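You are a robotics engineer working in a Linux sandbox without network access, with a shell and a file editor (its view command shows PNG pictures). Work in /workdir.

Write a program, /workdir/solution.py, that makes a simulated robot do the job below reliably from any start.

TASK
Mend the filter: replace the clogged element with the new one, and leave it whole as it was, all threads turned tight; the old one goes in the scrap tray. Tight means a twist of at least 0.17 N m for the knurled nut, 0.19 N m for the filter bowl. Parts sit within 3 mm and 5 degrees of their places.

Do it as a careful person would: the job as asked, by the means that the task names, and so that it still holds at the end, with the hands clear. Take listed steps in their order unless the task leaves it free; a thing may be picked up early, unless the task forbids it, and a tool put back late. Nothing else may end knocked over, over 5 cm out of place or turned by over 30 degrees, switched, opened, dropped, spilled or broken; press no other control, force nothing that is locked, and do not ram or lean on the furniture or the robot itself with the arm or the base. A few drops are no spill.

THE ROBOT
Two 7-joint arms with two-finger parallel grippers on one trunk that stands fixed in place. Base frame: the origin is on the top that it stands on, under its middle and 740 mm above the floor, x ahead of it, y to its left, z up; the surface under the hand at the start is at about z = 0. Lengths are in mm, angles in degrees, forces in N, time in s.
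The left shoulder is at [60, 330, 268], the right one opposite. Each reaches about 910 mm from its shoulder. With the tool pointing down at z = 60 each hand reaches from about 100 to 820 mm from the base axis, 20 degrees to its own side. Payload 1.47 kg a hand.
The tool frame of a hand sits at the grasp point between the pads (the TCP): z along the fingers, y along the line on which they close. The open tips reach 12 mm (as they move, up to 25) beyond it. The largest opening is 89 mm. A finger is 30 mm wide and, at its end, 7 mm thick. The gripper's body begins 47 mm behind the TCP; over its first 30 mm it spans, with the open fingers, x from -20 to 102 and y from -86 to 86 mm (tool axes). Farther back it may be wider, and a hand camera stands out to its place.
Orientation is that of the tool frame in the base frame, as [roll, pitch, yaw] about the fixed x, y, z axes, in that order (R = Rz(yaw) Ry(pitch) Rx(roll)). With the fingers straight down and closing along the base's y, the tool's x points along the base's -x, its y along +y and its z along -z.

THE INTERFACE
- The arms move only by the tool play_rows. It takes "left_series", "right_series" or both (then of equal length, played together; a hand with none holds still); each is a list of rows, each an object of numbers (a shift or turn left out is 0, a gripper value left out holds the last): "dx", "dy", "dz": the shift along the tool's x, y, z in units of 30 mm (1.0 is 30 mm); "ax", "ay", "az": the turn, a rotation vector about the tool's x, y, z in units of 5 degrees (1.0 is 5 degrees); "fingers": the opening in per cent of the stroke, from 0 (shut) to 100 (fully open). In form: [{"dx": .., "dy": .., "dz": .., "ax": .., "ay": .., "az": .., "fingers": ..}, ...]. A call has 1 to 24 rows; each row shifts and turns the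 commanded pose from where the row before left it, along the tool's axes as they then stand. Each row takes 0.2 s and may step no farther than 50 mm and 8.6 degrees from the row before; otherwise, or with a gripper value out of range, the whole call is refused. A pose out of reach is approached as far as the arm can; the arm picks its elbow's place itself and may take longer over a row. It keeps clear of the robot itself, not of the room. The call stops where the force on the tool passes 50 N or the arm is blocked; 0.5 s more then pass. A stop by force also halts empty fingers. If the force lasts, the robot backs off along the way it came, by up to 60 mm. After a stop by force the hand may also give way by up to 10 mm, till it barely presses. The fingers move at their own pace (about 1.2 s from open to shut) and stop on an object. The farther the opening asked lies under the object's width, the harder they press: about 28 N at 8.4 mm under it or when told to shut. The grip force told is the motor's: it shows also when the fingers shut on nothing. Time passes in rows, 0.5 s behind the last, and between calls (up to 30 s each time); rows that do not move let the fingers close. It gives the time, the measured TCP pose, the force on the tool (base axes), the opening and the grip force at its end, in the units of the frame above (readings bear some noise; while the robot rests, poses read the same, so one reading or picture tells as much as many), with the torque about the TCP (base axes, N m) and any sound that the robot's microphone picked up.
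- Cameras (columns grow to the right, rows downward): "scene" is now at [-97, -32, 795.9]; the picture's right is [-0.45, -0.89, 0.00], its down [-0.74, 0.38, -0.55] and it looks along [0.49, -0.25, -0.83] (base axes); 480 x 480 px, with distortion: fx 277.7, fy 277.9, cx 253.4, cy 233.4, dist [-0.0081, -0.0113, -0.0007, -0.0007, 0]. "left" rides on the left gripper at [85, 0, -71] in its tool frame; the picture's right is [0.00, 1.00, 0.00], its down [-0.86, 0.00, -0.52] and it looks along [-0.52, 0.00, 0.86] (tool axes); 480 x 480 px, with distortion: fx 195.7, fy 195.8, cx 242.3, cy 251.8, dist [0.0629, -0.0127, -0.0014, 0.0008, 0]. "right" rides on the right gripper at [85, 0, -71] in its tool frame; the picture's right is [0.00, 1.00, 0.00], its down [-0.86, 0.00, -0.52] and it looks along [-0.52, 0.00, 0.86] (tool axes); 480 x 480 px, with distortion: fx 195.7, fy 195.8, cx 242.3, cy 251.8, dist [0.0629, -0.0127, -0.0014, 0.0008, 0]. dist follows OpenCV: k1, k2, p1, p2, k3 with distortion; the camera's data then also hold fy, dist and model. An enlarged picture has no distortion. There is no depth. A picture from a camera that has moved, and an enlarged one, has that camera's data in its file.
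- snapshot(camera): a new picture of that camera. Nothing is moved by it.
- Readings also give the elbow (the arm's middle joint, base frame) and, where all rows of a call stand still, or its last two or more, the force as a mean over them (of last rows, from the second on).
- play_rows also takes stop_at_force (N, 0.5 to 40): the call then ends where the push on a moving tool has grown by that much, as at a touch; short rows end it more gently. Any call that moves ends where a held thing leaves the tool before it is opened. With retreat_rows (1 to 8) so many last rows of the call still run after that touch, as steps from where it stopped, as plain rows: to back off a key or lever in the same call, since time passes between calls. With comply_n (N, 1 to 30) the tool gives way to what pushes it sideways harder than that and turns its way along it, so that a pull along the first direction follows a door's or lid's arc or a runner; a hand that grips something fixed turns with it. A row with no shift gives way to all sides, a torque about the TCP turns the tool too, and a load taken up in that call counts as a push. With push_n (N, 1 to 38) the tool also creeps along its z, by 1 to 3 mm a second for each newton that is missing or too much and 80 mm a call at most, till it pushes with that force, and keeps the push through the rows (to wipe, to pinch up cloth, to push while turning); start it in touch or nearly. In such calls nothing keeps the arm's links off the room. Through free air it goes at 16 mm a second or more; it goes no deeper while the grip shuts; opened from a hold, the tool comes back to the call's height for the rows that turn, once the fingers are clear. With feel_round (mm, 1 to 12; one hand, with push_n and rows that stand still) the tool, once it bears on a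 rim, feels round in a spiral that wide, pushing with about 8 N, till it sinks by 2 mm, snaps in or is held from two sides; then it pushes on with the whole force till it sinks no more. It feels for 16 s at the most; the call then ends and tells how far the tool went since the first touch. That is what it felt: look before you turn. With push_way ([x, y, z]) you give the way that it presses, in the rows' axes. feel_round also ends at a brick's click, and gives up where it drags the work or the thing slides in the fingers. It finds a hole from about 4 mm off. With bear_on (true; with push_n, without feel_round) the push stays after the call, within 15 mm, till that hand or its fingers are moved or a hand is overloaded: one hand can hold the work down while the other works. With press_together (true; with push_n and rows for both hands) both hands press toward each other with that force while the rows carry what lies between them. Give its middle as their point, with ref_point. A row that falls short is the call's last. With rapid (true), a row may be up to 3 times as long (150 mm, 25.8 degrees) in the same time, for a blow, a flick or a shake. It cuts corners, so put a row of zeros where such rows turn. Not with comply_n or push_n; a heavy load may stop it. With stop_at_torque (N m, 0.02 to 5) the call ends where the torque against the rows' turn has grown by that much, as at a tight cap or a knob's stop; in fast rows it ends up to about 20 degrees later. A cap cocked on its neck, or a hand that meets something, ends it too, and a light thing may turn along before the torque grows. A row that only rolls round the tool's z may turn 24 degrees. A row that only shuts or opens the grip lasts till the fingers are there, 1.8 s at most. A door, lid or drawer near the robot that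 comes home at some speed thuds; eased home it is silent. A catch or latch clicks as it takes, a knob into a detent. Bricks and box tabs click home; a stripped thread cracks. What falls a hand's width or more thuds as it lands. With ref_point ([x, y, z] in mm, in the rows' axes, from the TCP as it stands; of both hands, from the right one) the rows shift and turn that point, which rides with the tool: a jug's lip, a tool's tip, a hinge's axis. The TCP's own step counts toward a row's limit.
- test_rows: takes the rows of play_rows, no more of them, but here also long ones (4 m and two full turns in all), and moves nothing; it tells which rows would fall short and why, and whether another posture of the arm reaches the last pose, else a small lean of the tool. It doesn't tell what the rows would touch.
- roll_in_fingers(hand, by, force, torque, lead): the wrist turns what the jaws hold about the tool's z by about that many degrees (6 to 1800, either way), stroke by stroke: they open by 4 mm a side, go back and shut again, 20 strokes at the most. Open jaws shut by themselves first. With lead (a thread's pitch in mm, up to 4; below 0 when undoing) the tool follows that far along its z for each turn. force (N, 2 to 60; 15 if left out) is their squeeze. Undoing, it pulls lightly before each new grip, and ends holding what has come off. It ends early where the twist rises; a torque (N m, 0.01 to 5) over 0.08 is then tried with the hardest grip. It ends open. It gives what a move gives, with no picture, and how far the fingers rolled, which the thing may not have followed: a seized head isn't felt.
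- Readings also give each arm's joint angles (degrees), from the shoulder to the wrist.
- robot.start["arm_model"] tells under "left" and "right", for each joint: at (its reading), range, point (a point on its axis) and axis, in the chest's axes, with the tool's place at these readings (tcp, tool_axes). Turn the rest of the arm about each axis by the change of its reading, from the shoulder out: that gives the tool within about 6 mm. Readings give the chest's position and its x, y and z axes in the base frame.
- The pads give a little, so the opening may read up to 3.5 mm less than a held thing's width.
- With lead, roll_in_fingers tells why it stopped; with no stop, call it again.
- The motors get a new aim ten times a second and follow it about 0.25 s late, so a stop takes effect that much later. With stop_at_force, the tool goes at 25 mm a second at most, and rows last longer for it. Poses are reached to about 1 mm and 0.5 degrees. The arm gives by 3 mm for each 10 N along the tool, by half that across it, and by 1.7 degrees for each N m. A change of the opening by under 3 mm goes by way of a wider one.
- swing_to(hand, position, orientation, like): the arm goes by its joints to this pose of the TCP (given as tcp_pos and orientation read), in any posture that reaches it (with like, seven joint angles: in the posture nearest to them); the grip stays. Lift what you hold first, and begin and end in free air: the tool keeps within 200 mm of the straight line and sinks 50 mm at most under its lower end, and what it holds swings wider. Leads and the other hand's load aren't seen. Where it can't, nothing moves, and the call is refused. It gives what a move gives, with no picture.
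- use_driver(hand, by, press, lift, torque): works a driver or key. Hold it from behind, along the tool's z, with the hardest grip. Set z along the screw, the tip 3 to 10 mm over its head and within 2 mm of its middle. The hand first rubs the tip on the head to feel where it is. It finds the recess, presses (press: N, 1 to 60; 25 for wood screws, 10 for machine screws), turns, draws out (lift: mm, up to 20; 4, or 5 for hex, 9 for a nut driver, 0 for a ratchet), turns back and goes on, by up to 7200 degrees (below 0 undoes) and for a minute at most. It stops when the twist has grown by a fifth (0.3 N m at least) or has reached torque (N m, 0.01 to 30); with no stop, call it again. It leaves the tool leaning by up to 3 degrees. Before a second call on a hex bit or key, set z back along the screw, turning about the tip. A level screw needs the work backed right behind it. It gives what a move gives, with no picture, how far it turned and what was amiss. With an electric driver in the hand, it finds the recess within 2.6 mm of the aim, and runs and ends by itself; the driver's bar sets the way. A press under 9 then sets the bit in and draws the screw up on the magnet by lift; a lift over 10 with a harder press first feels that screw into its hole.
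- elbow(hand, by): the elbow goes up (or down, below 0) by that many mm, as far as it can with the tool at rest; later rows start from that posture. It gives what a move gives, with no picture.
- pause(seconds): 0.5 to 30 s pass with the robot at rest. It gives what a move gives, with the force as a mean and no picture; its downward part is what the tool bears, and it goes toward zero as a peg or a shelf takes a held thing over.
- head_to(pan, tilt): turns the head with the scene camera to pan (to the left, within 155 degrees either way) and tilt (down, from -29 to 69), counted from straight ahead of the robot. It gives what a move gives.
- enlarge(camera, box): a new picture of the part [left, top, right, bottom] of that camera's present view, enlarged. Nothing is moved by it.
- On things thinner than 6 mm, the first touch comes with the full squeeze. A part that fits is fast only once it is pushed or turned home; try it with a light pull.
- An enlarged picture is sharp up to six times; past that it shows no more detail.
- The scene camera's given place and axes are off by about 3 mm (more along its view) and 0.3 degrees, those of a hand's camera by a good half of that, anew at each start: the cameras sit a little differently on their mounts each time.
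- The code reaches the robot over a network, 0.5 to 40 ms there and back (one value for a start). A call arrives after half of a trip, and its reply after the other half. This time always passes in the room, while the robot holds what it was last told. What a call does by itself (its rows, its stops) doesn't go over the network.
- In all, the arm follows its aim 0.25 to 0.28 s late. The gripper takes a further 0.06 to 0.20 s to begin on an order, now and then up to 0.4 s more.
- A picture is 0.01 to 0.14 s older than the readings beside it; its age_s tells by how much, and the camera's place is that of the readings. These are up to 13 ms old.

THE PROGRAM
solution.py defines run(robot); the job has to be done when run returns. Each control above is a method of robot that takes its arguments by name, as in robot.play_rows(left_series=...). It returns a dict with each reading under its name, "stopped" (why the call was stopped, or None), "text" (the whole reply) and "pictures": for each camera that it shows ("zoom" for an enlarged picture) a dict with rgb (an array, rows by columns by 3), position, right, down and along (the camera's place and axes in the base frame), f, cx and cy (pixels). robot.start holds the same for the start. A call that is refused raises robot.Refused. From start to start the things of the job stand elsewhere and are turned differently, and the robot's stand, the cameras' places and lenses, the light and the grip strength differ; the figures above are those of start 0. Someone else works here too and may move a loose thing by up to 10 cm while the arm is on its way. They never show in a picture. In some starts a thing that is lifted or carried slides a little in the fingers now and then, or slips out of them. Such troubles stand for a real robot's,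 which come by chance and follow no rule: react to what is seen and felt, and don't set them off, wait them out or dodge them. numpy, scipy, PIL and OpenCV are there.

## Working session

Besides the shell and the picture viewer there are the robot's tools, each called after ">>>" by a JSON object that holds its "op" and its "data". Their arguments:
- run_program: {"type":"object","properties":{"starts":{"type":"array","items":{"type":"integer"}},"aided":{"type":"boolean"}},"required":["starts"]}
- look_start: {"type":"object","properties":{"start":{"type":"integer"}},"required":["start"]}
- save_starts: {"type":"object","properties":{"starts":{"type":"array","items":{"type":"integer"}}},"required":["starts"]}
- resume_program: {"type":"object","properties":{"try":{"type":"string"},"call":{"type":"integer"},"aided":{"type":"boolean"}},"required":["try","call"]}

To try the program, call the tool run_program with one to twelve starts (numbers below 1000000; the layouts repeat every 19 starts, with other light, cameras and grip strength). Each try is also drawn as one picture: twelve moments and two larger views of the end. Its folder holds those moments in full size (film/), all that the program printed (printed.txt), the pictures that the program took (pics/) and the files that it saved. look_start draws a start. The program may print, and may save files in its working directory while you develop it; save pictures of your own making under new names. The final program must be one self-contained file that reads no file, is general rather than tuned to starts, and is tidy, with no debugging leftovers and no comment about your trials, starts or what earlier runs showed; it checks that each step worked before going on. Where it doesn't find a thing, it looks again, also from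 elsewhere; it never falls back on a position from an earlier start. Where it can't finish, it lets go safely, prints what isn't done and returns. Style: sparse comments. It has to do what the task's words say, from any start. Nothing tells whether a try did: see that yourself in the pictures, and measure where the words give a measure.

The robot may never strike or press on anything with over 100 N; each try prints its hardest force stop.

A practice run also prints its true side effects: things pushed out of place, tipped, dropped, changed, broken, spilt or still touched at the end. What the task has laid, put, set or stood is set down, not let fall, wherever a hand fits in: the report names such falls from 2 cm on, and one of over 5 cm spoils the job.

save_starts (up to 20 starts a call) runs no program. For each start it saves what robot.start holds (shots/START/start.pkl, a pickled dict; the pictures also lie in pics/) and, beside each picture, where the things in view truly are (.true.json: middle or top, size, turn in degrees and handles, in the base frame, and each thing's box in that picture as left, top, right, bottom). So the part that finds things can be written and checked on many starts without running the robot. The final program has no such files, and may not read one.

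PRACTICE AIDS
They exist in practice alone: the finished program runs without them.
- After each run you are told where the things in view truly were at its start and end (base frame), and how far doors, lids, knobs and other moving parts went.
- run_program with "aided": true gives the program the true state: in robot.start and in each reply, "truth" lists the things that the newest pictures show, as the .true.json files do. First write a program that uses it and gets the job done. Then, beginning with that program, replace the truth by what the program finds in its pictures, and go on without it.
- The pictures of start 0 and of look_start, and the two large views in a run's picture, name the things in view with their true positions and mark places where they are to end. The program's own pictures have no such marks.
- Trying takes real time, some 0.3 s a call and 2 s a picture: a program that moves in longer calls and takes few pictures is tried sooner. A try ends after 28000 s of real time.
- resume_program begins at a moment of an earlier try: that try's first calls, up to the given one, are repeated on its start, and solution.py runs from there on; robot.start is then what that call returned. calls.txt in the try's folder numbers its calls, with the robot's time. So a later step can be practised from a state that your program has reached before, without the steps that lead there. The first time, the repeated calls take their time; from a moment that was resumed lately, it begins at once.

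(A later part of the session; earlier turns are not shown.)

```bash
cd /workdir && cat src/b_arm.py
```

```text
class Setback(Exception):
    """A step went wrong in a way that another try may mend."""


class Slip(Setback):
    """The held part is gone."""


class Stuck(Exception):
    """The job can't go on."""


def attitude(yaw, lean=0.0):
    """Fingers down, camera toward yaw; a lean lowers the camera's side."""
    return Rotation.from_euler("xyz", [180, 0, yaw], degrees=True) * Rotation.from_euler("y", -lean, degrees=True)


def wrapped(degrees):
    return (degrees + 180) % 360 - 180


def tip_reach(opening):
    """How far the finger tips stand beyond the TCP."""
    return np.sqrt(55 ** 2 - (opening / 2 - 9) ** 2) - 30


@lru_cache
def hand_points(opening):
    """Points on the fingers, the body, the camera and the wrist, in the tool frame."""
    tip, half = tip_reach(opening), opening / 2
    # Plates from x to x and from y to y, on both sides, at z.
    plates = [(-15, 15, half, half + out, tip - back) for out, back in ((7, 0), (15, 12), (22, 40), (34, 55), (47, 70))]
    plates += [(-20, 30, 0, 52, -47), (75, 102, 0, 15, -66), (-56, -30, 0, 19, -80), (80, 113, 0, 15, -85),
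               (38, 80, 0, 6, -97), (-32, 38, 0, 52, -100), (-60, 60, 0, 60, -180), (-65, 65, 0, 65, -250)]
    return np.array([(x, side * y, z) for x0, x1, y0, y1, z in plates for side in (-1, 1)
                     for x in np.linspace(x0, x1, 6) for y in np.linspace(y0, y1, 5)])


class Chain:
    """An arm's joints, from the robot's own model of them."""

    def __init__(self, model, chest):
        self.rest, self.axes = np.array(model["at"]), unit(np.array(model["axis"]))
        self.points, self.tcp = np.array(model["point"]) + chest, np.array(model["tcp"]) + chest
        self.tool = np.array(model["tool_axes"]).T
        # Keep off the joints' stops, and off the straight shoulder and wrist.
        self.limits = np.array(model["range"], float).T + [[7], [-7]]
        self.limits[1, 1], self.limits[0, 5] = -8, 15

    def frames(self, angles):
        turn, shift, points = np.eye(3), np.zeros(3), []
        for point, spin in zip(self.points, self.axes * np.radians(angles - self.rest)[:, None]):
            points.append(turn @ point + shift)
            turn = turn @ cv2.Rodrigues(spin)[0]
            shift = points[-1] - turn @ point
        return turn @ self.tcp + shift, turn @ self.tool, np.array(points)

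    def posture(self, tcp, yaw, lean):
        """Joint angles that keep the right elbow up, in from the wall and off the trunk; and how strained they are."""
        wanted = attitude(yaw, lean).as_matrix()
        azimuth = bearing(tcp - 250 * wanted[:, 2] - self.points[0])
        inward = heading(azimuth + 90)
        # In rows the elbow follows the wrist's turn by about this much.
        drift = 0.5 * np.clip(azimuth - yaw - 10, -100, 100) * inward

        def misfit(angles):
            place, turn, points = self.frames(angles)
            elbow = points[3] - points[0]
            mast = apart(np.linspace(points[3], points[4], 6), (0, 0)).min()
            room = np.array([(elbow - drift)[1] - 35, elbow[2] - 150, np.hypot(*points[3, :2]) - 180,
                             3 * (mast - 120), 5 * (165 - angles[3]), 40 * (169 - angles[3])])
            return np.r_[place - tcp, 200 * (turn - wanted).ravel(),
                         0.01 * ((elbow - drift) @ inward - 135), 0.03 * np.minimum(room, 0)]

        guess = np.clip([azimuth - 50, -35, 50, 140, 20, 70, azimuth - yaw], *(self.limits + [[1], [-1]]))
        found = least_squares(misfit, guess, bounds=self.limits, xtol=1e-4, ftol=1e-4, max_nfev=60)
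        return found.x, np.linalg.norm(found.fun)


class Arm:
    """One arm. It keeps the commanded pose, from which the rows count."""
    STROKE = 89.0

    def __init__(self, robot, side):
        self.robot, self.side, self.reply = robot, side, robot.start
        self.chain = Chain(robot.start["arm_model"][side], robot.start["chest position"])
        self.shoulder = at(self.chain.points[0], 0)
        self.holding = False
        self.take_measured_pose()
        picture = robot.start["pictures"][side]
        back = self.attitude.inv()
        self.lens = {**picture, **{key: back.apply(picture[key]) for key in ("right", "down", "along")},
                     "position": back.apply(picture["position"] - self.position)}

    def reading(self, name):
        return np.array(self.reply[f"{self.side}_{name}"], float)

    @property
    def position(self):
        return self.reading("tcp_pos")

    @property
    def attitude(self):
        return Rotation.from_euler("xyz", self.reading("orientation"), degrees=True)

    @property
    def stopped(self):
        return self.reply["stopped"] or ""

    def to_base(self, pose):
        return Pose(self.position + self.attitude.apply(pose.foot), self.attitude.apply(pose.axis))

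    def to_tool(self, pose):
        back = self.attitude.inv()
        return Pose(back.apply(pose.foot - self.position), back.apply(pose.axis))

    def azimuth(self, point):
        return bearing(at(point, 0) - self.shoulder)

    def take_measured_pose(self):
        self.aim, self.turn = self.position, self.attitude
        about = self.azimuth(self.aim) - self.reading("joint angles")[6]
        self.yaw = about + wrapped(bearing(self.turn.apply(Y)) + 90 - about)
        self.lean = np.degrees(np.arctan2(-self.turn.apply(X)[2], -self.turn.apply(UP)[2]))

    def path(self, target, yaw, lean, point=np.zeros(3), step=35.0, turns=(8.0, 8.0)):
        """Stations (TCP, yaw, lean) on which a point of the tool goes round the shoulder to the target."""
        start = self.aim + self.turn.apply(point), self.yaw, self.lean
        ends = np.array([[self.azimuth(p), apart(p, self.shoulder), p[2], *angles]
                         for p, *angles in (start, (target, yaw, lean))])
        change = abs(ends[1] - ends[0])
        length = np.linalg.norm([np.radians(change[0]) * ends[:, 1].max(), change[1], change[2]])
        count = int(np.ceil(max(1, length / step, np.hypot(*change[3:] / turns) - 0.01)))
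        return [(at(self.shoulder + reach * heading(azimuth), z) - attitude(*angles).apply(point), *angles)
                for azimuth, reach, z, *angles in np.linspace(*ends, count + 1)[1:]]

    def rows(self, stations):
        rows, place, turn = [], self.aim, self.turn
        for target, yaw, lean in stations:
            shift = turn.inv().apply(target - place) / 30
            spin = (turn.inv() * attitude(yaw, lean)).as_rotvec(degrees=True) / 5
            parts = int(np.ceil(max(np.linalg.norm(spin) / 1.7, np.linalg.norm(shift) / 1.6, 1)))
            for _ in range(parts):
                rows.append(dict(zip(("dx", "dy", "dz", "ax", "ay", "az"), (np.r_[shift, spin] / parts).tolist())))
                shift = Rotation.from_rotvec(-5 * spin / parts, degrees=True).apply(shift)
            place, turn = target, attitude(yaw, lean)
        return rows

    def play(self, rows, **options):
        """Play rows; True if they all ran."""
        for i in range(0, len(rows), 24):
            self.reply = self.robot.play_rows(**{f"{self.side}_series": rows[i:i + 24]}, **options)
            if self.stopped or "out of reach" in self.reply["text"]:
                return False
        return True

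    def check(self, went_well=True):
        """Raise if the part is lost or the last move was cut short."""
        if not went_well:
            self.take_measured_pose()
        if self.holding and (self.reading("opening") < self.holding - 5 or self.reading("finger_force") < 5
                             or "left the tool" in self.stopped):
            self.open(self.holding + 10)
            raise Slip("the part slipped out of the fingers")
        if not went_well:
            raise Setback(f"the arm was held up ({self.stopped or 'out of reach'})")

    def move(self, target, yaw=None, lean=None, point=np.zeros(3), step=35.0, **options):
        """Bring a point of the tool to the target by rows; False if a force or torque asked for ended that."""
        yaw, lean = self.yaw if yaw is None else yaw, self.lean if lean is None else lean
        stations = self.path(target, yaw, lean, point, step)
        arrived = self.play(self.rows(stations), **options)
        if arrived:
            self.aim, self.turn, self.yaw, self.lean = stations[-1][0], attitude(yaw, lean), yaw, lean
        elif "row's line" in self.stopped and abs(yaw - self.yaw) + abs(lean - self.lean) < 1:
            way = unit(stations[-1][0] - self.aim)
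            self.aim, self.turn = self.aim + way * ((self.position - self.aim) @ way), attitude(yaw, lean)
        else:
            self.take_measured_pose()
        self.check(arrived or "asked" in self.stopped)
        return arrived

    def swing(self, target, yaw, lean=0.0, step=130.0):
        """Go by the joints, in hops so short that the tool stays on its path."""
        turns = 3000 / (30 + max(abs(lean), abs(self.lean))), 20.0
        for tcp, *angles in self.path(target, yaw, lean, step=step, turns=turns):
            self.reply = self.robot.swing_to(hand=self.side, position=tcp.tolist(),
                                             orientation=attitude(*angles).as_euler("xyz", degrees=True).tolist(),
                                             like=self.chain.posture(tcp, *angles)[0].tolist())
            self.aim, self.turn, (self.yaw, self.lean) = tcp, attitude(*angles), angles
            self.check(not self.stopped)

    def can_reach(self, target):
        rows = self.rows(self.path(target, self.yaw, self.lean))
        return "every row is in reach" in self.robot.test_rows(**{f"{self.side}_series": rows})["text"]

    def roll(self, degrees):
        """Turn about the fingers' axis, anticlockwise from above."""
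        count = int(np.ceil(abs(degrees) / 23.5))
        if count:
            self.check(self.play([{"az": float(-degrees / count / 5)}] * count))
        self.yaw += degrees
        self.turn = self.turn * Rotation.from_euler("z", -degrees, degrees=True)

    def feel_down(self):
        """Feel round for the hole and push the held part down it."""
        self.play([{}] * 2, push_n=10.0, feel_round=4.0, push_way=self.turn.inv().apply(-UP).tolist())
        self.take_measured_pose()
        self.check()

    def twist(self, torque, pitch):
        """Screw on what the fingers hold, and let go; True if the twist rose to that torque."""
        self.holding = False
        self.reply = self.robot.roll_in_fingers(hand=self.side, by=60, force=30, torque=torque, lead=pitch)
        self.take_measured_pose()
        return "rose to the torque" in self.stopped

    def open(self, opening):
        self.holding = False
        if not self.play([{"fingers": min(100.0, 100 * opening / self.STROKE)}]):
            self.take_measured_pose()

    def shut(self, width):
        """Close the fingers; True if they stop on a thing of that width."""
        self.play([{"fingers": 0.0}])
        for _ in range(3):
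            if self.reading("opening") < width + 1 and self.reading("finger_force") > 12:
                break
            self.play([{}] * 2)
        self.holding = -4 < self.reading("opening") - width < 3 and width
        return bool(self.holding)

    def snapshot(self):
        return self.robot.snapshot(camera=self.side)["pictures"][self.side]

    def zoom(self, points):
        """An enlarged picture that takes in these points."""
        camera = Camera(self.lens)
        uv = camera.project(self.attitude.inv().apply(points - self.position))
        uv = uv[np.isfinite(uv).all(1)]
        if not len(uv):
            raise Setback("the camera doesn't see that place")
        half = np.clip(np.ptp(uv, axis=0).max() / 2 + 3, 45, camera.size / 2 - 1)
        centre = np.clip((uv.min(0) + uv.max(0)) / 2, half, camera.size - half)
        box = np.r_[centre - half, centre + half].round().astype(int).tolist()
        return self.robot.enlarge(camera=self.side, box=box)["pictures"]["zoom"]
```

```bash
cd /workdir && sed -n 1,330p src/c_job.py
```

```text
# start: height of the foot where the thread takes; tight: the twist that the job asks for.
Thread = namedtuple("Thread", "pitch start tight")
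THREADS = {NUT: Thread(1.0, 99.3, 0.17), BOWL: Thread(2.0, 40.3, 0.19)}
# The wrist's angle, from the arm's direction to the camera's, at the two ends of a stroke.
WOUND, UNWOUND = 105.0, -87.0
WRISTS, LEANS = range(-130, 151, 10), (0, 10, 20, 30)
# Between these two leans the hand tips a part by a quarter turn.
TIP_FROM, TIP_TO = 40.0, -50.0
CRUISE = 122.0
SURVEY = ((at((330, -290), 330), -10.0), (at((300, -110), 330), 20.0),
          (at((290, -400), 330), -10.0), (at((340, 20), 330), 30.0))

Stance = namedtuple("Stance", "cost tcp yaw lean opening")


def hull(kind, pose, margin):
    toward, side = sideways(pose, pose.foot + [1.0, 2.0, 3.0])
    circle = ring(kind.radius + margin)[:, :2] @ np.array([toward, side])
    return np.vstack([pose.foot + circle + h * pose.axis for h in (-margin / 2, kind.height + margin / 2)])


def width_of(kind):
    return 2 * kind.radius


def grasp_point(kind, pose, yaw, lean):
    """The TCP for a grip across the part, with the pads' corners clear of what it rests on."""
    centre, tilt = middle(kind, pose), np.radians(abs(lean))
    half = kind.radius if is_lying(pose) else kind.height / 2
    above = max(0 if is_lying(pose) else half - kind.bite + 10, 1.5 - half + 10 * np.cos(tilt) + 15 * np.sin(tilt))
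    return centre + above * UP - (tip_reach(width_of(kind)) - 10) * attitude(yaw, lean).apply(UP)


class Job:
    def __init__(self, robot):
        self.robot = robot
        self.arm, self.idle_arm = Arm(robot, "right"), Arm(robot, "left")
        self.white, self.mount = None, np.zeros(3)
        self.axis = self.body = self.tray = self.bench = None
        # The poses of the parts on the bench, and the heights of those on the filter.
        self.loose = {}
        self.fitted = {kind: kind.seat for kind in (OLD, DISC, NUT, BOWL)}
        # The part last gripped, and its pose in the tool frame.
        self.held = self.hold = self.misreading = None
        # Spots that weren't free, and stances that didn't work.
        self.taken, self.failed, self.stance, self.setbacks = [], [], None, 0

    # Looking

    def look(self):
        view = View(self.arm.snapshot(), self.white, self.mount)
        self.white = view.white
        return view

    def look_at(self, kind, pose, margin):
        return View(self.arm.zoom(hull(kind, pose, margin)), self.white, self.mount)

    def survey(self):
        left, aside = self.idle_arm, at((400, 320), 430)
        left.move(aside, left.yaw + left.azimuth(aside) - left.azimuth(left.aim), 0.0)
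        self.rise(320.0)
        self.arm.swing(SURVEY[0][0], self.arm.yaw + 20)
        views = []
        for target, yaw in SURVEY:
            self.rise(260.0)
            self.arm.swing(target, yaw)
            views.append(self.look())
            trays = [tray for tray in map(find_tray, views) if tray is not None]
            if len(views) > 1 and trays and any(map(self.measure_filter, guess_filter(views))):
                self.tray = trays[0]
                self.bench = Bench(views, [self.axis, self.tray.centre])
                guesses = [guess for view in views for guess in guess_part(view, NEW, self.floor_at)]
                if guesses:
                    self.loose[NEW] = max(guesses, key=score_of)[0]
                return
        raise Stuck("the filter or the scrap tray wasn't found")

    def measure_filter(self, guess):
        """Look at the nut from four sides; that gives the filter's axis and the camera's true place."""
        arm, azimuth = self.arm, self.arm.azimuth(guess)
        self.rise(260.0)
        arm.swing(at(guess, 260), azimuth)
        xy, score = fit_stack(self.look_at(DISC, Pose(at(guess, 95), UP), 25), guess, 14)
        if score < 0.25:
            return False
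        overhead, equations, values, weights = self.look(), [], [], []
        for wrist, back in ((-85, 0), (10, 0), (95, 60), (110, 0)):
            arm.swing(at(xy - back * heading(azimuth - wrist)[:2], 165), azimuth - wrist)
            view = View(arm.zoom(hull(DISC, Pose(at(xy, 93), UP), 12)), self.white)
            seen, score = fit_stack(view, xy, 7)
            slant = (seen - view.eye[:2]) / (view.eye[2] - 105)
            equations.append(np.c_[np.eye(2), -(view.axes[:, :2] + view.axes[:, 2:] * slant).T])
            values.append(seen)
            weights += [score / 0.25 if score > 0.3 else 0.0] * 2
        if np.count_nonzero(weights) < 6:
            return False
        weights = np.r_[weights, [0.4] * 3]
        found = np.linalg.lstsq(np.vstack(equations + [np.eye(5)[2:]]) * weights[:, None],
                                np.concatenate(values + [np.zeros(3)]) * weights, rcond=None)[0]
        self.axis, self.mount = found[:2], found[2:]
        self.body = filter_body(overhead, self.axis)
        return True

    def floor_at(self, xy):
        """The height on which a loose part would rest there, or None where it can't be."""
        if self.bench.read(self.bench.beyond, xy) > 70 or outside(self.body[0], xy) < 3 or np.hypot(*xy[:2]) < 70:
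            return None
        return TRAY_FLOOR if outside(self.tray, xy) < 0 else 0.0

    def spot_part(self, kind, view, last, tumbled):
        """The part's pose, if this wide view and an enlargement of it show the part."""
        def is_new_there(pose):
            return kind is NEW and not is_lying(pose) or not self.bench.had(kind, pose)

        guesses = [(pose, score - apart(pose.foot, last) / 2000)
                   for pose, score in guess_part(view, kind, self.floor_at, tumbled) if score > 0.2]
        guesses = list(filter(is_new_there, (pose for pose, _ in sorted(guesses, key=score_of, reverse=True))))
        for _ in range(4):
            if not guesses:
                break
            centre = middle(kind, guesses[0])
            pose, score = best_resting(self.look_at(kind, guesses[0], 22), kind,
                                       [guess for guess in guesses if apart(middle(kind, guess), centre) < 30])
            if score > 0.52 and is_new_there(pose):
                return pose
            guesses = [guess for guess in guesses if apart(middle(kind, guess), centre) >= 30]
        return None

    def find_on_rod(self, kind):
        """Look whether the part is on the filter, and note at what height."""
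        arm, start = self.arm, Pose(at(self.axis, kind.seat + 6), UP)
        for wrist in (10, 100, -70):
            self.travel(at(self.axis, 170), arm.azimuth(self.axis) - wrist, 0.0, arm.STROKE)
            view = self.look_at(kind, start, 14)
            pose, score = fit_part(view, kind, start, np.array([UP, sideways(start, view.eye)[1]]), 9)
            if score > 0.42 and apart(pose.foot, self.axis) < 3 and looks_like(view, kind, pose):
                self.fitted[kind] = max(pose.foot[2], kind.seat)
                self.loose.pop(kind, None)
                return True
        return False

    def locate(self, kind):
        """Look for a part, first where it was last, then from other places."""
        arm, known = self.arm, self.loose.get(kind, Pose(at(self.axis, 0) + 100 * Y, UP))
        last, tumbled = middle(kind, known), known.axis[2] < 0.7
        if kind is self.held and apart(last, self.axis) < 30 and self.find_on_rod(kind):
            return
        azimuth = np.clip(arm.azimuth(last), -25, 60)
        near = arm.shoulder + np.clip(apart(last, arm.shoulder), 280, 440) * heading(azimuth)
        stands = [(at(near, z), azimuth - wrist) for wrist, z in ((0, 215), (80, 250), (-70, 250))]
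        stands.sort(key=lambda stand: -round((last - near) @ heading(stand[1]) / 80))
        stands = [stands[(self.setbacks + i) % 3] for i in range(3)]
        for i, (target, yaw) in enumerate(stands + list(SURVEY) + stands):
            self.travel(target, yaw, 0.0, arm.STROKE)
            pose = self.spot_part(kind, self.look(), last, tumbled or i > 2 or self.setbacks > 2)
            if pose is not None:
                self.loose[kind] = pose
                return
        if kind is not self.held or not self.find_on_rod(kind):
            raise Stuck(f"the {kind.name} wasn't found")

    def locate_tray(self):
        arm = self.arm
        for wrist, back in ((0, 70), (80, 80), (-70, 80), (0, 0), (110, 130), (-80, 130)):
            yaw = arm.azimuth(self.tray.centre) - wrist
            stand = at(self.tray.centre, 0) - back * heading(yaw)
            reach = np.clip(apart(stand, arm.shoulder), 240, 450)
            self.travel(at(arm.shoulder + reach * heading(max(arm.azimuth(stand), -35)), 270), yaw, 0.0)
            tray = find_tray(self.look())
            if tray is not None:
                self.tray = tray
                return
        raise Stuck("the scrap tray wasn't found")

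    def see_hold(self):
        """The held part's pose in the tool frame as the camera sees it, or None."""
        arm, kind = self.arm, self.held
        pose, across = arm.to_base(self.hold), arm.attitude.apply(Y)
        view = self.look_at(kind, pose, 10)
        ray = unit(middle(kind, pose) - view.eye)
        aside = unit(np.cross(across, ray))
        seen, score = fit_part(view, kind, pose, np.array([aside, across, ray]), 2.5, across)
        if score < 0.6:
            moved = fit_part(view, kind, pose, np.array([aside, ray, across]), 12, across, range(-24, 25, 4))[0]
            moved = fit_part(view, kind, moved, np.array([aside, across, ray]), 2, across)
            if moved[1] > score + 0.05:
                seen, score = moved
        return arm.to_tool(seen) if score > 0.35 else None

    def measure_hold(self, fresh=False):
        """Follow a slide in the fingers. A fresh grip is known, and shows how far the picture's reading is off."""
        seen = self.see_hold()
        if seen is None:
            return False
        seen = Pose(*(np.array(seen) * [1, 0, 1] - self.misreading))
        change = np.array(seen) - self.hold
        if fresh and np.linalg.norm(change[0]) < 4 and np.linalg.norm(change[1]) < 0.05:
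            self.misreading = change
        elif np.linalg.norm(change[0]) > 1.5 or np.linalg.norm(change[1]) > 0.035:
            self.hold = Pose(seen.foot, unit(seen.axis))
        return True

    # Planning

    def crowding(self, stance, things):
        """Zero where the hand has room all round; it grows as the hand comes near things."""
        points = stance.tcp + attitude(stance.yaw, stance.lean).apply(hand_points(stance.opening))
        beyond = self.bench.read(self.bench.beyond, points)
        gaps = np.array([np.where(beyond > 0, (points[:, 2] - 1.5 * beyond) / 1.8, 99).min()]
                        + [clearance(thing, points) for thing in things])
        failures = sum(apart(stance.tcp, other.tcp) < 30 and abs(stance.yaw - other.yaw) < 25 for other in self.failed)
        return (np.maximum(22 - gaps, 0) ** 2 + 60 * np.clip(4 - gaps, 0, 7) ** 2).sum() + 2000 * failures

    def strain(self, tcp, yaw, lean):
        return sum(30 * self.arm.chain.posture(place, yaw, lean)[1] ** 2 for place in np.linspace(tcp, at(tcp, 160), 3))

    def ranked(self, kind, stances):
        """The three stances for work on the part that leave hand and arm most room."""
        poses = {**self.loose, **{other: Pose(at(self.axis, z), UP) for other, z in self.fitted.items()}}
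        things = self.body + [self.tray] + [solid_of(other, pose) for other, pose in poses.items() if other is not kind]
        stances, best = [stance._replace(cost=stance.cost + self.crowding(stance, things)) for stance in stances], []
        for stance in sorted(stances, key=attrgetter("cost")):
            if len(best) > 2 and stance.cost > best[2].cost:
                break
            if not any(stance[2:4] == other[2:4] and apart(stance.tcp, other.tcp) < 20 for other in best):
                best.append(stance._replace(cost=stance.cost + self.strain(*stance[1:4])))
                best.sort(key=attrgetter("cost"))
        return best[:3]

    def bearings(self, xy, leans, wrists=WRISTS):
        """Yaws and leans for work at a place, each with a cost."""
        azimuth = self.arm.azimuth(xy)
        return [(0.2 * abs(wrist - 10) + 3 * abs(lean - leans[0]) + 4 * max(-80 - wrist, wrist - 130, 0),
                 azimuth - wrist, lean) for lean in leans for wrist in wrists]

    def grip_bearings(self, kind, pose):
        """The yaws and leans for gripping a loose part; those from which it can be stood up cost least."""
        if is_lying(pose):
            azimuth, found = self.arm.azimuth(pose.foot), []
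            for way in (1, -1):
                wrist = wrapped(azimuth - bearing(way * pose.axis))
                if WRISTS[0] <= wrist <= WRISTS[-1]:
                    found += [(500 + 3 * lean, azimuth - wrist, lean) for lean in LEANS]
                    found += [(0, azimuth - wrist, TIP_FROM)] * (kind is not OLD and (way > 0 or kind not in THREADS))
            return found
        if pose.axis[2] < 0:
            return self.bearings(pose.foot, [TIP_FROM]) + [(500 + cost, *rest) for cost, *rest in
                                                           self.bearings(pose.foot, LEANS)]
        if kind in THREADS:
            return [(cost + 10 * lean, yaw, lean) for cost, yaw, lean in self.bearings(pose.foot, LEANS)]
        return self.bearings(pose.foot, [lean for lean in LEANS if lean >= self.least_lean(kind)])

    def gripping(self, kind, pose, bearings):
        """Stances for a grip; where room is short the fingers open less, and take the part off their middle."""
        return [Stance(cost + extra, grasp_point(kind, pose, yaw, lean) + shift * heading(yaw), yaw, lean,
                       width_of(kind) + slack) for cost, yaw, lean in bearings
                for extra, slack, shift in ((0, 22, 0), (400, 11, 0), (700, 11, 7), (700, 11, -7))]

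    def placing(self, spot, floor, lean, wrists=WRISTS):
        return [Stance(cost, self.over(spot, floor + 3, yaw, lean), yaw, lean, width_of(self.held) + 18)
                for cost, yaw, lean in self.bearings(spot, [lean], wrists)]

    def least_lean(self, kind):
        """The old element is gripped with the lean that the arm needs to reach down into the tray."""
        if kind is not OLD:
            return 0
        place = at(self.tray.centre, 40)
        return min(LEANS, key=lambda lean: 3 * lean + self.strain(place, self.arm.azimuth(place), lean))

    def choose_spot(self, kind, lean, wrists):
        """A bare place on the bench, near the filter, with room for the hand."""
        spots = lattice(400, 10) @ LEVEL + at(self.axis, 0)
        reach = apart(spots, self.arm.shoulder)
        cost = apart(spots, self.axis) + 20 * np.maximum(kind.radius + 30 - self.bench.read(self.bench.room, spots), 0)
        cost += 5 * (np.maximum(300 - reach, 0) + np.maximum(reach - 460, 0) + np.maximum(170 - spots[:, 0], 0))
        cost += 5 * np.maximum(self.axis[1] + 60 - spots[:, 1], 0)
        cost += 0.5 * self.bench.read(self.bench.beyond, spots[:, None] + ring(110)).mean(1)
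        others = [(self.axis, 230 if kind is BOWL else 140), (self.tray.centre, 130)] + [(xy, 70) for xy in self.taken]
        others += [(pose.foot, 125 if BOWL in (kind, other) else 80) for other, pose in self.loose.items()
                   if other is not kind]
        for xy, distance in others:
            cost += 6 * np.maximum(distance - apart(spots, xy), 0)
        best = []
        while len(best) < 8 and cost.min() < min(best, key=score_of, default=(None, np.inf))[1]:
            spot = spots[np.argmin(cost)]
            best.append((spot, cost.min() + self.ranked(kind, self.placing(spot, 0.0, lean, wrists))[0].cost))
            cost[apart(spots, spot) < 55] = np.inf
        return min(best, key=score_of)[0]

    # Moving

    def cruise(self, lean):
        """The TCP's height at which the hand and its load pass over all things."""
        points = hand_points(0.0)
        if self.arm.holding:
            points = np.vstack([points, hull(self.held, self.hold, 0)])
        return CRUISE + 12 * (BOWL in self.fitted) - attitude(0, lean).apply(points)[:, 2].min()

    def rise(self, z):
        """Go straight up: by rows out of close quarters, then by the joints, which keeps the elbow in."""
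        arm = self.arm
        if arm.aim[2] < z - 2 and "blocked" not in arm.stopped:
            arm.move(at(arm.aim, min(z, arm.aim[2] + 20)), step=10.0)
        if arm.aim[2] < z - 2:
            arm.swing(at(arm.aim, z), arm.yaw, arm.lean, step=70.0)

    def travel(self, tcp, yaw, lean, opening=None):
        """Go over all things to a place above tcp."""
        arm = self.arm
        z = max(map(self.cruise, np.linspace(arm.lean, lean, 5)))
        self.rise(z)
        if opening and abs(opening - arm.reading("opening")) > 3:
            arm.open(opening)
        # With the fingers raised the arm has little room, so it travels with them down.
        if arm.lean < -10:
            arm.swing(arm.aim, arm.yaw)
        arm.swing(at(tcp, max(z, tcp[2])), yaw, lean if lean > -10 else 0.0)
        if lean <= -10:
            arm.swing(arm.aim, yaw, lean)

    def approach(self, kind, stances):
        """Travel over the best of the stances that is within reach."""
        for self.stance in self.ranked(kind, stances):
            _, tcp, yaw, lean, opening = self.stance
            try:
                self.travel(tcp, yaw, lean, None if self.arm.holding else opening)
                if self.arm.can_reach(tcp):
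                    return
```

```bash
cd /workdir && sed -n 330,620p src/c_job.py
```

```text
                    return
            except self.robot.Refused:
                pass
            self.failed.append(self.stance)
        raise Setback(f"the arm doesn't reach the place for the {kind.name}")

    def sink(self, target, kind):
        if not self.arm.move(target, step=5.0, stop_at_force=8.0) and self.arm.position[2] > target[2] + 3:
            raise Setback(f"the hand met something at the {kind.name}")

    def grip(self, kind, pose, tcp):
        """From above the part, go down round it and shut the fingers."""
        arm, opening = self.arm, self.arm.reading("opening")
        self.sink(tcp, kind)
        if not arm.shut(width_of(kind)):
            arm.open(opening)
            raise Setback(f"the fingers missed the {kind.name}")
        foot, axis = arm.to_tool(pose)
        self.held, self.hold = kind, Pose(foot * [1, 0, 1], unit(axis * [1, 0, 1]))
        self.misreading = np.zeros((2, 3))

    def pick_up(self, kind):
        arm, pose = self.arm, self.loose[kind]
        self.approach(kind, self.gripping(kind, pose, self.grip_bearings(kind, pose)))
        self.sink(self.stance.tcp + (kind.bite + 25) * UP, kind)
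        seen, score = fit_resting(self.look_at(kind, pose, 13), kind, pose, 7)
        if score < 0.45 or abs(seen.axis @ pose.axis) < 0.99:
            raise Setback(f"the {kind.name} isn't where it was")
        self.loose[kind], tcp = seen, self.stance.tcp + middle(kind, seen) - middle(kind, pose)
        arm.move(at(tcp, arm.aim[2]))
        self.grip(kind, seen, tcp)
        self.measure_hold(fresh=True)

    def release(self):
        self.arm.open(width_of(self.held) + 18)
        self.arm.move(self.arm.aim + (self.held.bite + 12) * UP, step=12.0)

    def upright_lean(self):
        return np.degrees(np.arctan2(-self.hold.axis[0], -self.hold.axis[2]))

    def resting_lean(self, near):
        """The nearest lean at which the held part stands or lies level."""
        return near + (self.upright_lean() - near + 45) % 90 - 45

    def underside(self):
        return hull(self.held, self.arm.to_base(self.hold), 0)[:, 2].min()

    def over(self, spot, floor, yaw, lean):
        """The TCP at which the held part rests on a floor, with its middle over a spot."""
        turn = attitude(yaw, lean)
        return at(spot - turn.apply(middle(self.held, self.hold))[:len(spot)],
                  floor - turn.apply(hull(self.held, self.hold, 0))[:, 2].min())

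    def set_down(self, spot, floor):
        arm, kind = self.arm, self.held
        for height, step in ((30, 5.0), (-15, 1.5)):
            self.measure_hold()
            lean = self.resting_lean(arm.lean)
            if abs(lean - arm.lean) > 1:
                arm.move(at(self.over(spot, floor, arm.yaw, lean), arm.aim[2]), lean=lean)
            if not arm.move(self.over(spot, floor + height, arm.yaw, arm.lean), step=step, stop_at_force=4.0):
                break
        else:
            raise Setback(f"the {kind.name} didn't touch down")
        self.measure_hold()
        if self.underside() > floor + 12:
            self.taken.append(spot)
            raise Setback(f"something is in the way of the {kind.name}")
        self.loose[kind] = arm.to_base(self.hold)
        self.release()

    def park(self, tip=True):
        """Set the held part down on a bare spot; tip a tumbled one toward upright, or turn it for a better grip."""
        arm, kind = self.arm, self.held
        lean, wrists = self.resting_lean(arm.lean), WRISTS
        tumble = wrapped(lean - self.upright_lean())
        if tip and abs(tumble) > 45 and lean > TIP_FROM - 8 and (abs(tumble + 90) > 45 or kind not in THREADS):
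            lean -= TIP_FROM - TIP_TO
        elif 45 < abs(tumble) < 135:
            wrists = (-80, -70, 100, 110)
        patch = np.vstack([ring(radius, 16) for radius in np.linspace(4, kind.radius + 12, 5)])
        for _ in range(4):
            spot = self.choose_spot(kind, lean, wrists)
            yaw = arm.azimuth(spot) - 50
            self.travel(spot - 55 * heading(yaw), yaw, 0.0)
            if self.look().read("plain", spot + patch).mean() > 0.85:
                self.approach(kind, self.placing(spot, 0.0, lean, wrists))
                return self.set_down(spot, 0.0)
            self.taken.append(spot)
        raise Stuck(f"there is no free place for the {kind.name}")

    # Working on the filter

    def foot_height(self):
        return self.arm.to_base(self.hold).foot[2]

    def grip_on_filter(self, kind, lean, wrists):
        pose = Pose(at(self.axis, self.fitted[kind]), UP)
        self.approach(kind, [Stance(cost, grasp_point(kind, pose, yaw, lean), yaw, lean, width_of(kind) + 22)
                             for cost, yaw, lean in self.bearings(self.axis, [lean], wrists)])
        self.grip(kind, pose, self.stance.tcp)

    def regrip(self, kind, wrist):
        """Let go, turn the wrist back and grip the part again."""
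        arm, pose = self.arm, Pose(at(self.axis, self.fitted[kind]), UP)
        arm.open(width_of(kind) + 12)
        arm.move(grasp_point(kind, pose, arm.yaw, 0.0), lean=0.0)
        arm.roll(arm.azimuth(self.axis) - wrist - arm.yaw)
        self.grip(kind, pose, arm.aim)

    def comes_off(self):
        """A light pull; a part that holds is left as it was."""
        start = self.arm.aim
        if self.arm.move(start + 6 * UP, step=2.0, stop_at_force=6.0):
            return True
        self.arm.move(start)
        return False

    def unscrew(self, kind):
        thread = THREADS[kind]
        self.grip_on_filter(kind, 0.0, [WOUND])
        if self.fitted[kind] > kind.seat + 3 and self.comes_off():
            return
        for _ in range(30):
            self.arm.roll(WOUND - UNWOUND)
            self.fitted[kind] = min(self.fitted[kind] + thread.pitch * (WOUND - UNWOUND) / 360, thread.start)
            if self.fitted[kind] > kind.seat + 3 and self.comes_off():
                return
            self.regrip(kind, WOUND)
        raise Stuck(f"the {kind.name} doesn't come off")

    def take_off(self, kind):
        if kind in THREADS:
            self.unscrew(kind)
        else:
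            self.grip_on_filter(kind, self.least_lean(kind), range(-30, 61, 10))
        self.measure_hold(fresh=True)
        del self.fitted[kind]
        self.loose[kind] = Pose(at(self.axis, 0), UP)
        self.arm.move(self.arm.aim + (ROD_TOP + 8 - self.foot_height()) * UP, step=10.0)

    def lower_on(self, kind):
        """Lower the held part over the rod till it rests on its seat or thread."""
        arm = self.arm
        rest = THREADS[kind].start if kind in THREADS else kind.seat
        if not self.measure_hold():
            raise Setback(f"the {kind.name} doesn't show in the fingers")
        arm.move(at(self.axis, CRUISE - 10), lean=self.upright_lean(), point=self.hold.foot)
        if rest < 60:
            arm.move(at(self.axis, rest + 22), point=self.hold.foot, step=5.0, stop_at_force=4.0)
        for slack in (1.0, 2.2, 2.2):
            self.measure_hold()
            arm.move(at(self.axis, self.foot_height() + 1), lean=self.upright_lean(), point=self.hold.foot)
            arm.move(at(self.axis, rest - 8), point=self.hold.foot, step=1.5, stop_at_force=4.0)
            self.measure_hold()
            if self.foot_height() < rest + slack:
                return
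            arm.feel_down()
            if self.foot_height() < rest + 2.2:
                return
        raise Setback(f"the {kind.name} doesn't go on")

    def screw_on(self, kind):
        arm, thread = self.arm, THREADS[kind]
        self.hold = arm.to_tool(Pose(at(self.axis, self.foot_height()), UP))
        margin = 1.5
        for _ in range(30):
            start, yaw = arm.yaw, arm.azimuth(self.axis) - WOUND
            level = max(self.fitted[kind] - thread.pitch * (start - yaw) / 360 - 0.5, kind.seat)
            free = arm.move(at(self.axis, level), yaw, point=self.hold.foot, stop_at_torque=0.12)
            self.fitted[kind] = max(self.fitted[kind] - thread.pitch * (start - arm.yaw) / 360, kind.seat)
            if not free:
                self.regrip(kind, -20.0)
                if arm.twist(margin * thread.tight, thread.pitch):
                    return
                margin = max(margin - 0.07, 1.15)
            self.regrip(kind, UNWOUND)
        raise Setback(f"the {kind.name} doesn't get tight")

    def put_on(self, kind):
        wrists = [UNWOUND] if kind in THREADS else WRISTS
        self.approach(kind, self.placing(self.axis, kind.seat, self.upright_lean(), wrists))
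        self.lower_on(kind)
        del self.loose[kind]
        self.fitted[kind] = THREADS[kind].start if kind in THREADS else kind.seat
        if kind in THREADS:
            self.screw_on(kind)
        self.release()
        if not self.find_on_rod(kind):
            del self.fitted[kind]
            raise Setback(f"the {kind.name} isn't on the filter")
        if self.fitted[kind] > kind.seat + 3.5:
            raise Setback(f"the {kind.name} sits too high")
        self.fitted[kind] = kind.seat

    # The steps

    def take(self, kind):
        if kind not in self.fitted:
            self.locate(kind)
        if kind in self.fitted:
            self.take_off(kind)
        else:
            self.pick_up(kind)

    def take_upright(self, kind):
        """Take the part so that it can be stood up; a tumbled one is set down and gripped anew till it is."""
        for _ in range(6):
            if self.arm.holding:
                self.park()
            self.take(kind)
            if abs(self.upright_lean()) < (13 if kind in THREADS else 35):
                return
        raise Stuck(f"the {kind.name} can't be stood up")

    def lay_aside(self, kind):
        if not self.arm.holding or abs(self.upright_lean()) > 35:
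            self.take_upright(kind)
        self.park()

    def discard_old(self):
        if not self.arm.holding:
            if self.setbacks > 5 and OLD not in self.fitted:
                self.locate(OLD)
                if OLD in self.loose and outside(self.tray, middle(OLD, self.loose[OLD])) < -15:
                    return
            self.take(OLD)
        lean = self.resting_lean(self.arm.lean)
        self.locate_tray()
        spot = self.tray.centre
        self.approach(OLD, self.placing(spot, TRAY_FLOOR, lean))
        self.set_down(spot, TRAY_FLOOR)
        self.locate_tray()
        if outside(self.tray, spot) > -15:
            raise Setback("the scrap tray has been moved")

    def fit(self, kind):
        self.take_upright(kind)
        self.put_on(kind)

    def note_fall(self):
        """The part is somewhere under the hand, and may be lying."""
        centre = middle(self.held, self.arm.to_base(self.hold))
        self.loose[self.held] = Pose(at(centre, self.held.radius) - self.held.height / 2 * X, X)

    def attempt(self, step):
        for self.setbacks in range(12):
            try:
                return step()
            except Setback as setback:
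                print(f"Trying again: {setback}.")
                if self.stance and not isinstance(setback, Slip):
                    self.failed.append(self.stance)
                if self.held in self.fitted and self.arm.holding:
                    self.arm.open(width_of(self.held) + 18)
                elif self.held not in self.fitted and isinstance(setback, Slip):
                    self.note_fall()
        raise Stuck("too many tries")

    def withdraw(self):
        """Put down what the hand holds, and lift the hand clear."""
        for step in [partial(self.park, tip=False)] * bool(self.arm.holding) + [partial(self.rise, 240.0)]:
            try:
                self.attempt(step)
            except (Stuck, self.robot.Refused) as trouble:
                print(f"The hand may not be clear: {trouble}.")


def run(robot):
    job = Job(robot)
    steps = [("find the filter and the tray", job.survey), ("find the new element", partial(job.locate, NEW))]
    steps += [(f"take off the {kind.name}", partial(job.lay_aside, kind)) for kind in (BOWL, NUT, DISC)]
    steps += [("put the clogged element in the scrap tray", job.discard_old)]
    steps += [(f"fit the {kind.name}", partial(job.fit, kind)) for kind in (NEW, DISC, NUT, BOWL)]
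    try:
        while steps:
            job.attempt(steps[0][1])
            steps.pop(0)
        print("The filter is mended.")
    except (Stuck, robot.Refused) as trouble:
        print(f"Stopped: {trouble}. Not done: {'; '.join(name for name, _ in steps)}.")
    job.withdraw()
```

```bash
cd /workdir && cat src/z_debug.py src/x_drop.py src/x_resume.py; cat mk.sh sl.sh rs.sh sp.py dr.py ed.py; ls runs | tail -20
```

```text
import pickle, traceback, time
_run = run
np.set_printoptions(precision=1, suppress=True, linewidth=200)
LOG = open("log.txt", "w", buffering=1)
_print = print
def log(*a): _print(*a, file=LOG)
class Spy:
    def __init__(s, robot):
        s.robot, s.start, s.Refused, s.n, s.truth, s.t = robot, robot.start, robot.Refused, 0, {}, 0
        s.minelbow = 0; s.maxf = 0
    def __getattr__(s, name):
        f = getattr(s.robot, name)
        def call(**kw):
            s.n += 1
            try:
                r = f(**kw)
            except s.Refused as e:
                log(s.n, name, "REFUSED", str(e)[:300], {k: v for k, v in kw.items() if "series" not in k})
                raise
            if isinstance(r.get("truth"), list):
                s.truth.update({t["name"]: t for t in r["truth"] if "centre" in t})
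            if name in ("snapshot", "enlarge"):
                pickle.dump({"pictures": r["pictures"], "truth": r.get("truth", [])}, open(f"p{s.n:04d}.pkl", "wb"))
                log(s.n, name, [(t["name"][:5], t["centre"], t["tilt"]) for t in r.get("truth", []) if "centre" in t and t["name"][:3] in ("new", "clo", "blu", "knu", "fil", "scr") and "plug" not in t["name"]])
            elif "right_tcp_pos" in r:
                s.t = r["time_s"]
                extra = [l for l in r["text"].split("\n") if not l.startswith(("time_s", "left_", "right_", "chest", "head pan", "stopped")) and "allow a turn" not in l]
                j = r["right_joint angles"]
                log(s.n, name[:5], s.t, len(kw.get("right_series", [])), *r["right_tcp_pos"], "/", *r["right_orientation"], "F", *r["right_contact_force"], "Tz", r["right_wrist_torque"][2], "o", r["right_opening"], r["right_finger_force"], "J1", j[0], "el", r["right_elbow"][1], "|", (r["stopped"] or "")[:160], *[e[:200] for e in extra], "#", j, r["right_elbow"])
                s.minelbow = min(s.minelbow, r["right_elbow"][1]); s.maxf = max(s.maxf, np.linalg.norm(r["right_contact_force"]))
            else:
                log(s.n, name, r["text"][:200].replace("\n", " "))
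            return r
        return call
def traced(cls, name):
    f = getattr(cls, name)
    def g(self, *a, **k):
        log(">>", name, *[x.name for x in a if isinstance(x, Kind)])
        r = f(self, *a, **k)
        if name == "measure_filter": log("   axis", self.axis, "mount", self.mount, "yaw", self.body and self.body[0].yaw)
        elif name == "measure_hold": log("   hold", self.hold.foot, round(self.upright_lean(), 1), "mid", middle(self.held, self.arm.to_base(self.hold)), r)
        elif name in ("grip",): log("   hold", self.hold.foot, round(self.upright_lean(), 1))
        elif name == "approach": log("   stance w", round(self.arm.azimuth(self.arm.aim) - self.arm.yaw), "lean", round(self.arm.lean), "cost", round(self.stance.cost), "open", self.stance.opening)
        elif name == "locate_tray": log("   tray", self.tray[:2])
        elif r is not None: log("  ", name, "->", r)
        return r
    setattr(cls, name, g)
for n in "measure_filter locate find_on_rod locate_tray measure_hold approach choose_spot grip pick_up set_down park unscrew take_off lower_on screw_on put_on".split():
    traced(Job, n)
_fit_part, _fit_stack = fit_part, fit_stack
def fit_part(view, kind, *a, **k):
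    r = _fit_part(view, kind, *a, **k); log("   fit", kind.name, middle(kind, r[0]), np.round(100 * r[0].axis), round(r[1], 2)); return r
def fit_stack(*a):
    r = _fit_stack(*a); log("   stack", r[0], round(r[1], 2)); return r
KINDS = {k.name: k for k in (BOWL, NUT, DISC, OLD, NEW)}
def save_state(job, step):
    d = {k: v for k, v in job.__dict__.items() if k in ("white", "mount", "axis", "misreading", "taken")}
    d.update(tray=job.tray and tuple(job.tray), body=job.body and [tuple(b) for b in job.body])
    d.update(loose={k.name: tuple(p) for k, p in job.loose.items()}, fitted={k.name: z for k, z in job.fitted.items()},
             held=job.held and job.held.name, hold=job.hold and tuple(job.hold), holding=job.arm.holding, step=step)
    if job.bench is not None and not hasattr(job, "saved_bench"):
        pickle.dump(job.bench.__dict__, open("bench.pkl", "wb")); job.saved_bench = True
    pickle.dump(d, open(f"s{job.robot.n:04d}.pkl", "wb"))
_attempt = Job.attempt
def step_name(step): return (step.func.__name__, getattr((step.args + (0,))[0], 'name', None)) if isinstance(step, partial) else (step.__name__, None)
def attempt(self, step):
    name = step_name(step)
    def wrapped_step():
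        log("== STEP", name, "at call", self.robot.n); save_state(self, name)
        return step()
    return _attempt(self, wrapped_step)
Job.attempt = attempt
SAID = []
def print(*a, **k):
    log("PRINT", *a); SAID.append(" ".join(map(str, a)))
def run(robot):
    spy = Spy(robot)
    try:
        _run(spy)
    except Exception:
        log(traceback.format_exc()); SAID.append(traceback.format_exc()[-400:])
    _print("retries", sum("Trying" in s for s in SAID), [s[:130] if "Error" not in s else s for s in SAID if "Trying" not in s], "t", spy.t, "n", spy.n, "el", spy.minelbow, "cpu", round(time.process_time()))

_resting = resting_poses
def resting_poses(kind, centre, floor): return _resting(kind, centre, floor)[:1]
def run(robot):
    spy = Spy(robot); job = Job(spy); arm = job.arm
    rng = np.random.default_rng(int(abs(arm.position[0] * 10)))
    try:
        job.survey()
        for kind in (BOWL, NUT, DISC, OLD, NEW):
            job.attempt(lambda: job.take(kind))
            spot = job.choose_spot(kind)
            lean = {BOWL: 45.0, NUT: -75.0, DISC: -75.0, OLD: 50.0, NEW: 50.0}[kind]
            try:
                job.carry_over(spot, 0.0, lean, [kind])
                arm.move(job.over(spot, 60.0 if kind is not BOWL else 30.0, arm.yaw, arm.lean))
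            except (Setback, Stuck) as e: _print(e, end="; ")
            arm.open(89); arm.play([{}] * 10)
            job.travel(at(spot, 220), arm.azimuth(spot) - 10, 0.0)
            job.look()
            t = spy.truth[kind.name]
            _print(kind.name[:6], lean, round(job.cruise(lean)), "moved", round(apart(t["centre"], spot)), "z", t["centre"][2], "tilt", t["tilt"], end="; ")
            job.loose[kind] = Pose(at(t["centre"], 0), UP)
        for kind in (BOWL, NUT, DISC, OLD, NEW):
            c = np.array(spy.truth[kind.name]["centre"])
            if c[2] < 0: continue
            azimuth = np.clip(arm.azimuth(c), -25, 55)
            near = arm.shoulder + np.clip(apart(c, arm.shoulder), 280, 420) * heading(azimuth)
            for wrist, z in ((0, 215), (80, 250), (-70, 250)):
                job.travel(at(near, z) + np.r_[rng.normal(0, 25, 2), 0], azimuth - wrist, 0.0)
                log("SHOT", kind.name, spy.n + 1)
                job.look()
                try: job.look_at(kind, Pose(c - kind.height / 2 * UP + np.r_[rng.normal(0, 4, 2), 0], UP), 26)
                except Setback: pass
    except Exception:
        _print(traceback.format_exc()[-100:]); log(traceback.format_exc())

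import glob, re, os
def restore(robot):
    here = np.array(robot.start["right_tcp_pos"])
    found = []
    for d, n in RESUMES:
        d = "/workdir/runs/" + d; last = None
        for l in open(d + "/log.txt"):
            m = re.match(r"(\d+) \w+ ([\d.]+) \d+ (\S+) (\S+) (\S+) /", l)
            if m and int(m[1]) <= n: last = m
        found.append((abs(float(last[2]) - robot.start["time_s"]) + np.abs(np.array(last.groups()[2:], float) - here).max(), d, n))
    _, d, n = min(found); f = [f for f in sorted(glob.glob(d + "/s0*.pkl")) if int(f[-8:-4]) <= n]
    state = pickle.load(open(f[-1], "rb"))
    spy = Spy(robot); spy.n = n
    now, spy.start = spy.start, pickle.load(open(f"/workdir/shots/{int(d.split('start')[1]) % 19}/start.pkl", "rb"))
    job = Job(spy); job.arm.reply = now; job.arm.take_measured_pose()
    for k in ("white", "mount", "axis", "misreading", "taken"): setattr(job, k, state[k])
    job.tray = Solid(*state["tray"]) if "body" in state else Solid(state["tray"], 90, np.array([60, 45]), 0, 30, 5)
    job.body = [Solid(*b) for b in state["body"]] if "body" in state else [Solid(job.axis, 90, *shape) for shape in (((35, 35), 0, 34), ((75, 0), 8, 26), ((11, 58), 0, 9), ((0, 0), 26, 46), ((0, 0), 4, ROD_TOP))]
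    job.loose = {KINDS[k]: Pose(*p) for k, p in state["loose"].items()}
    job.fitted = {KINDS[k]: z for k, z in state["fitted"].items()}
    job.held, job.hold, job.arm.holding = KINDS.get(state["held"]), state["hold"] and Pose(*state["hold"]), state["holding"]
    job.bench = Bench.__new__(Bench); job.bench.__dict__.update(pickle.load(open(d + "/bench.pkl", "rb")))
    log("   axis", job.axis, "mount", job.mount, "resumed", f[-1])
    return spy, job, state["step"]
STEPS = [("lay_aside", k.name) for k in (BOWL, NUT, DISC)] + [("discard_old", None)] + [("fit", k.name) for k in (NEW, DISC, NUT, BOWL)]
COUNT = 99
def before(job): pass
def run(robot):
    spy, job, step = restore(robot)
    try:
        before(job)
        for name, kind in STEPS[STEPS.index(step):][:COUNT]:
            job.attempt(partial(getattr(job, name), KINDS[kind]) if kind else getattr(job, name))
        job.withdraw()
    except Exception:
        log(traceback.format_exc()); SAID.append(traceback.format_exc()[-200:])
    _print("retries", sum("Trying" in s for s in SAID), [s for s in SAID if "Trying" not in s], "t", spy.t, "n", spy.n, "el", spy.minelbow)
#!/bin/bash
cd /workdir
if [ "$1" = final ]; then cat src/a_vision.py src/b_arm.py src/c_job.py > solution.py; else cat src/a_vision.py src/b_arm.py src/c_job.py src/z_debug.py > solution.py; fi
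python -m py_compile solution.py && wc -l solution.py
#!/bin/bash
cd /workdir; ./mk.sh; cat src/x_slip.py >> solution.py; echo "SALT, WHICH = $1, '${2:-lay_aside discard_old fit}'" >> solution.py
#!/bin/bash
# usage: rs.sh COUNT run:call ...
cd /workdir; ./mk.sh; cat src/x_resume.py >> solution.py; echo "COUNT = $1" >> solution.py; shift
python -c "import sys; print('RESUMES =', [(a.split(':')[0], int(a.split(':')[1])) for a in sys.argv[1:]])" "$@" >> solution.py
import sys,pickle,glob,re,numpy as np
from st import *
def views(d):
    fs=sorted(glob.glob(f'runs/{d}/p0*.pkl')); out=[]; w=None
    for f in fs[:2]:
        v=View(list(pickle.load(open(f,'rb'))['pictures'].values())[0],w); w=v.white; out.append(v)
    return out
for d,n,kind in (('037_start0',80,BOWL),('037_start4',215,NUT),('037_start5',402,DISC),('037_start5',407,DISC),('034_start4',212,NUT),('034_start5',215,NUT),('037_start8',275,NUT)):
    job=load(d,None); job.bench.views=views(d); r=pickle.load(open(f'runs/{d}/p{n:04d}.pkl','rb')); v=View(list(r['pictures'].values())[0],job.white,job.mount)
    g=[(middle(kind,p)[:2].round().tolist(),round(s,2),bool(job.bench.had(kind,p))) for p,s in guess_part(v,kind,job.floor_at,True) if s>0.2]
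    print(d,n,[t['centre'] for t in r['truth'] if t['name']==kind.name],'kept',[x[:2] for x in g if not x[2]][:6],'dropped',len([x for x in g if x[2]]))
import sys,re
for d in sys.argv[1:]:
    L=open(d+'/log.txt').read().split('\n'); n=0; print('#',d)
    for i,l in enumerate(L):
        m=re.match(r'(\d+) ',l)
        if m: n=int(m.group(1))
        if l.startswith('DROP'):
            name=l[5:10]; t=None
            for k in L[i:]:
                x=re.search(r"\('%s', (\[.*?\]), (\d+)\)"%name,k)
                if x: t=x.groups(); break
            print(n,re.sub(r'\s+',' ',l[5:]),'->',t)
        elif l.startswith('PRINT') and 'slipped' not in l: print('   ',n,l[6:90])
        elif 'Error' in l: print('   ',n,l[:100])
        elif 'leant' in l: print('   ',n,'LEANT')
class F:
    def __init__(s, name): s.n = '/workdir/' + name; s.t = open(s.n).read()
    def sub(s, old, new):
        assert s.t.count(old) == 1, (s.t.count(old), old)
        s.t = s.t.replace(old, new); return s
    def between(s, a, b, new):
        i = s.t.index(a); j = s.t.index(b, i); s.t = s.t[:i] + new + s.t[j:]; return s
    def save(s): open(s.n, 'w').write(s.t)
024_start11
025_start11
026_start18
027_start11
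028_start13
029_start2
030_start11
031_start13
032_start2
033_start18
034_start0
034_start4
034_start5
034_start8
035_start0
036_start0
037_start0
037_start4
037_start5
037_start8
```

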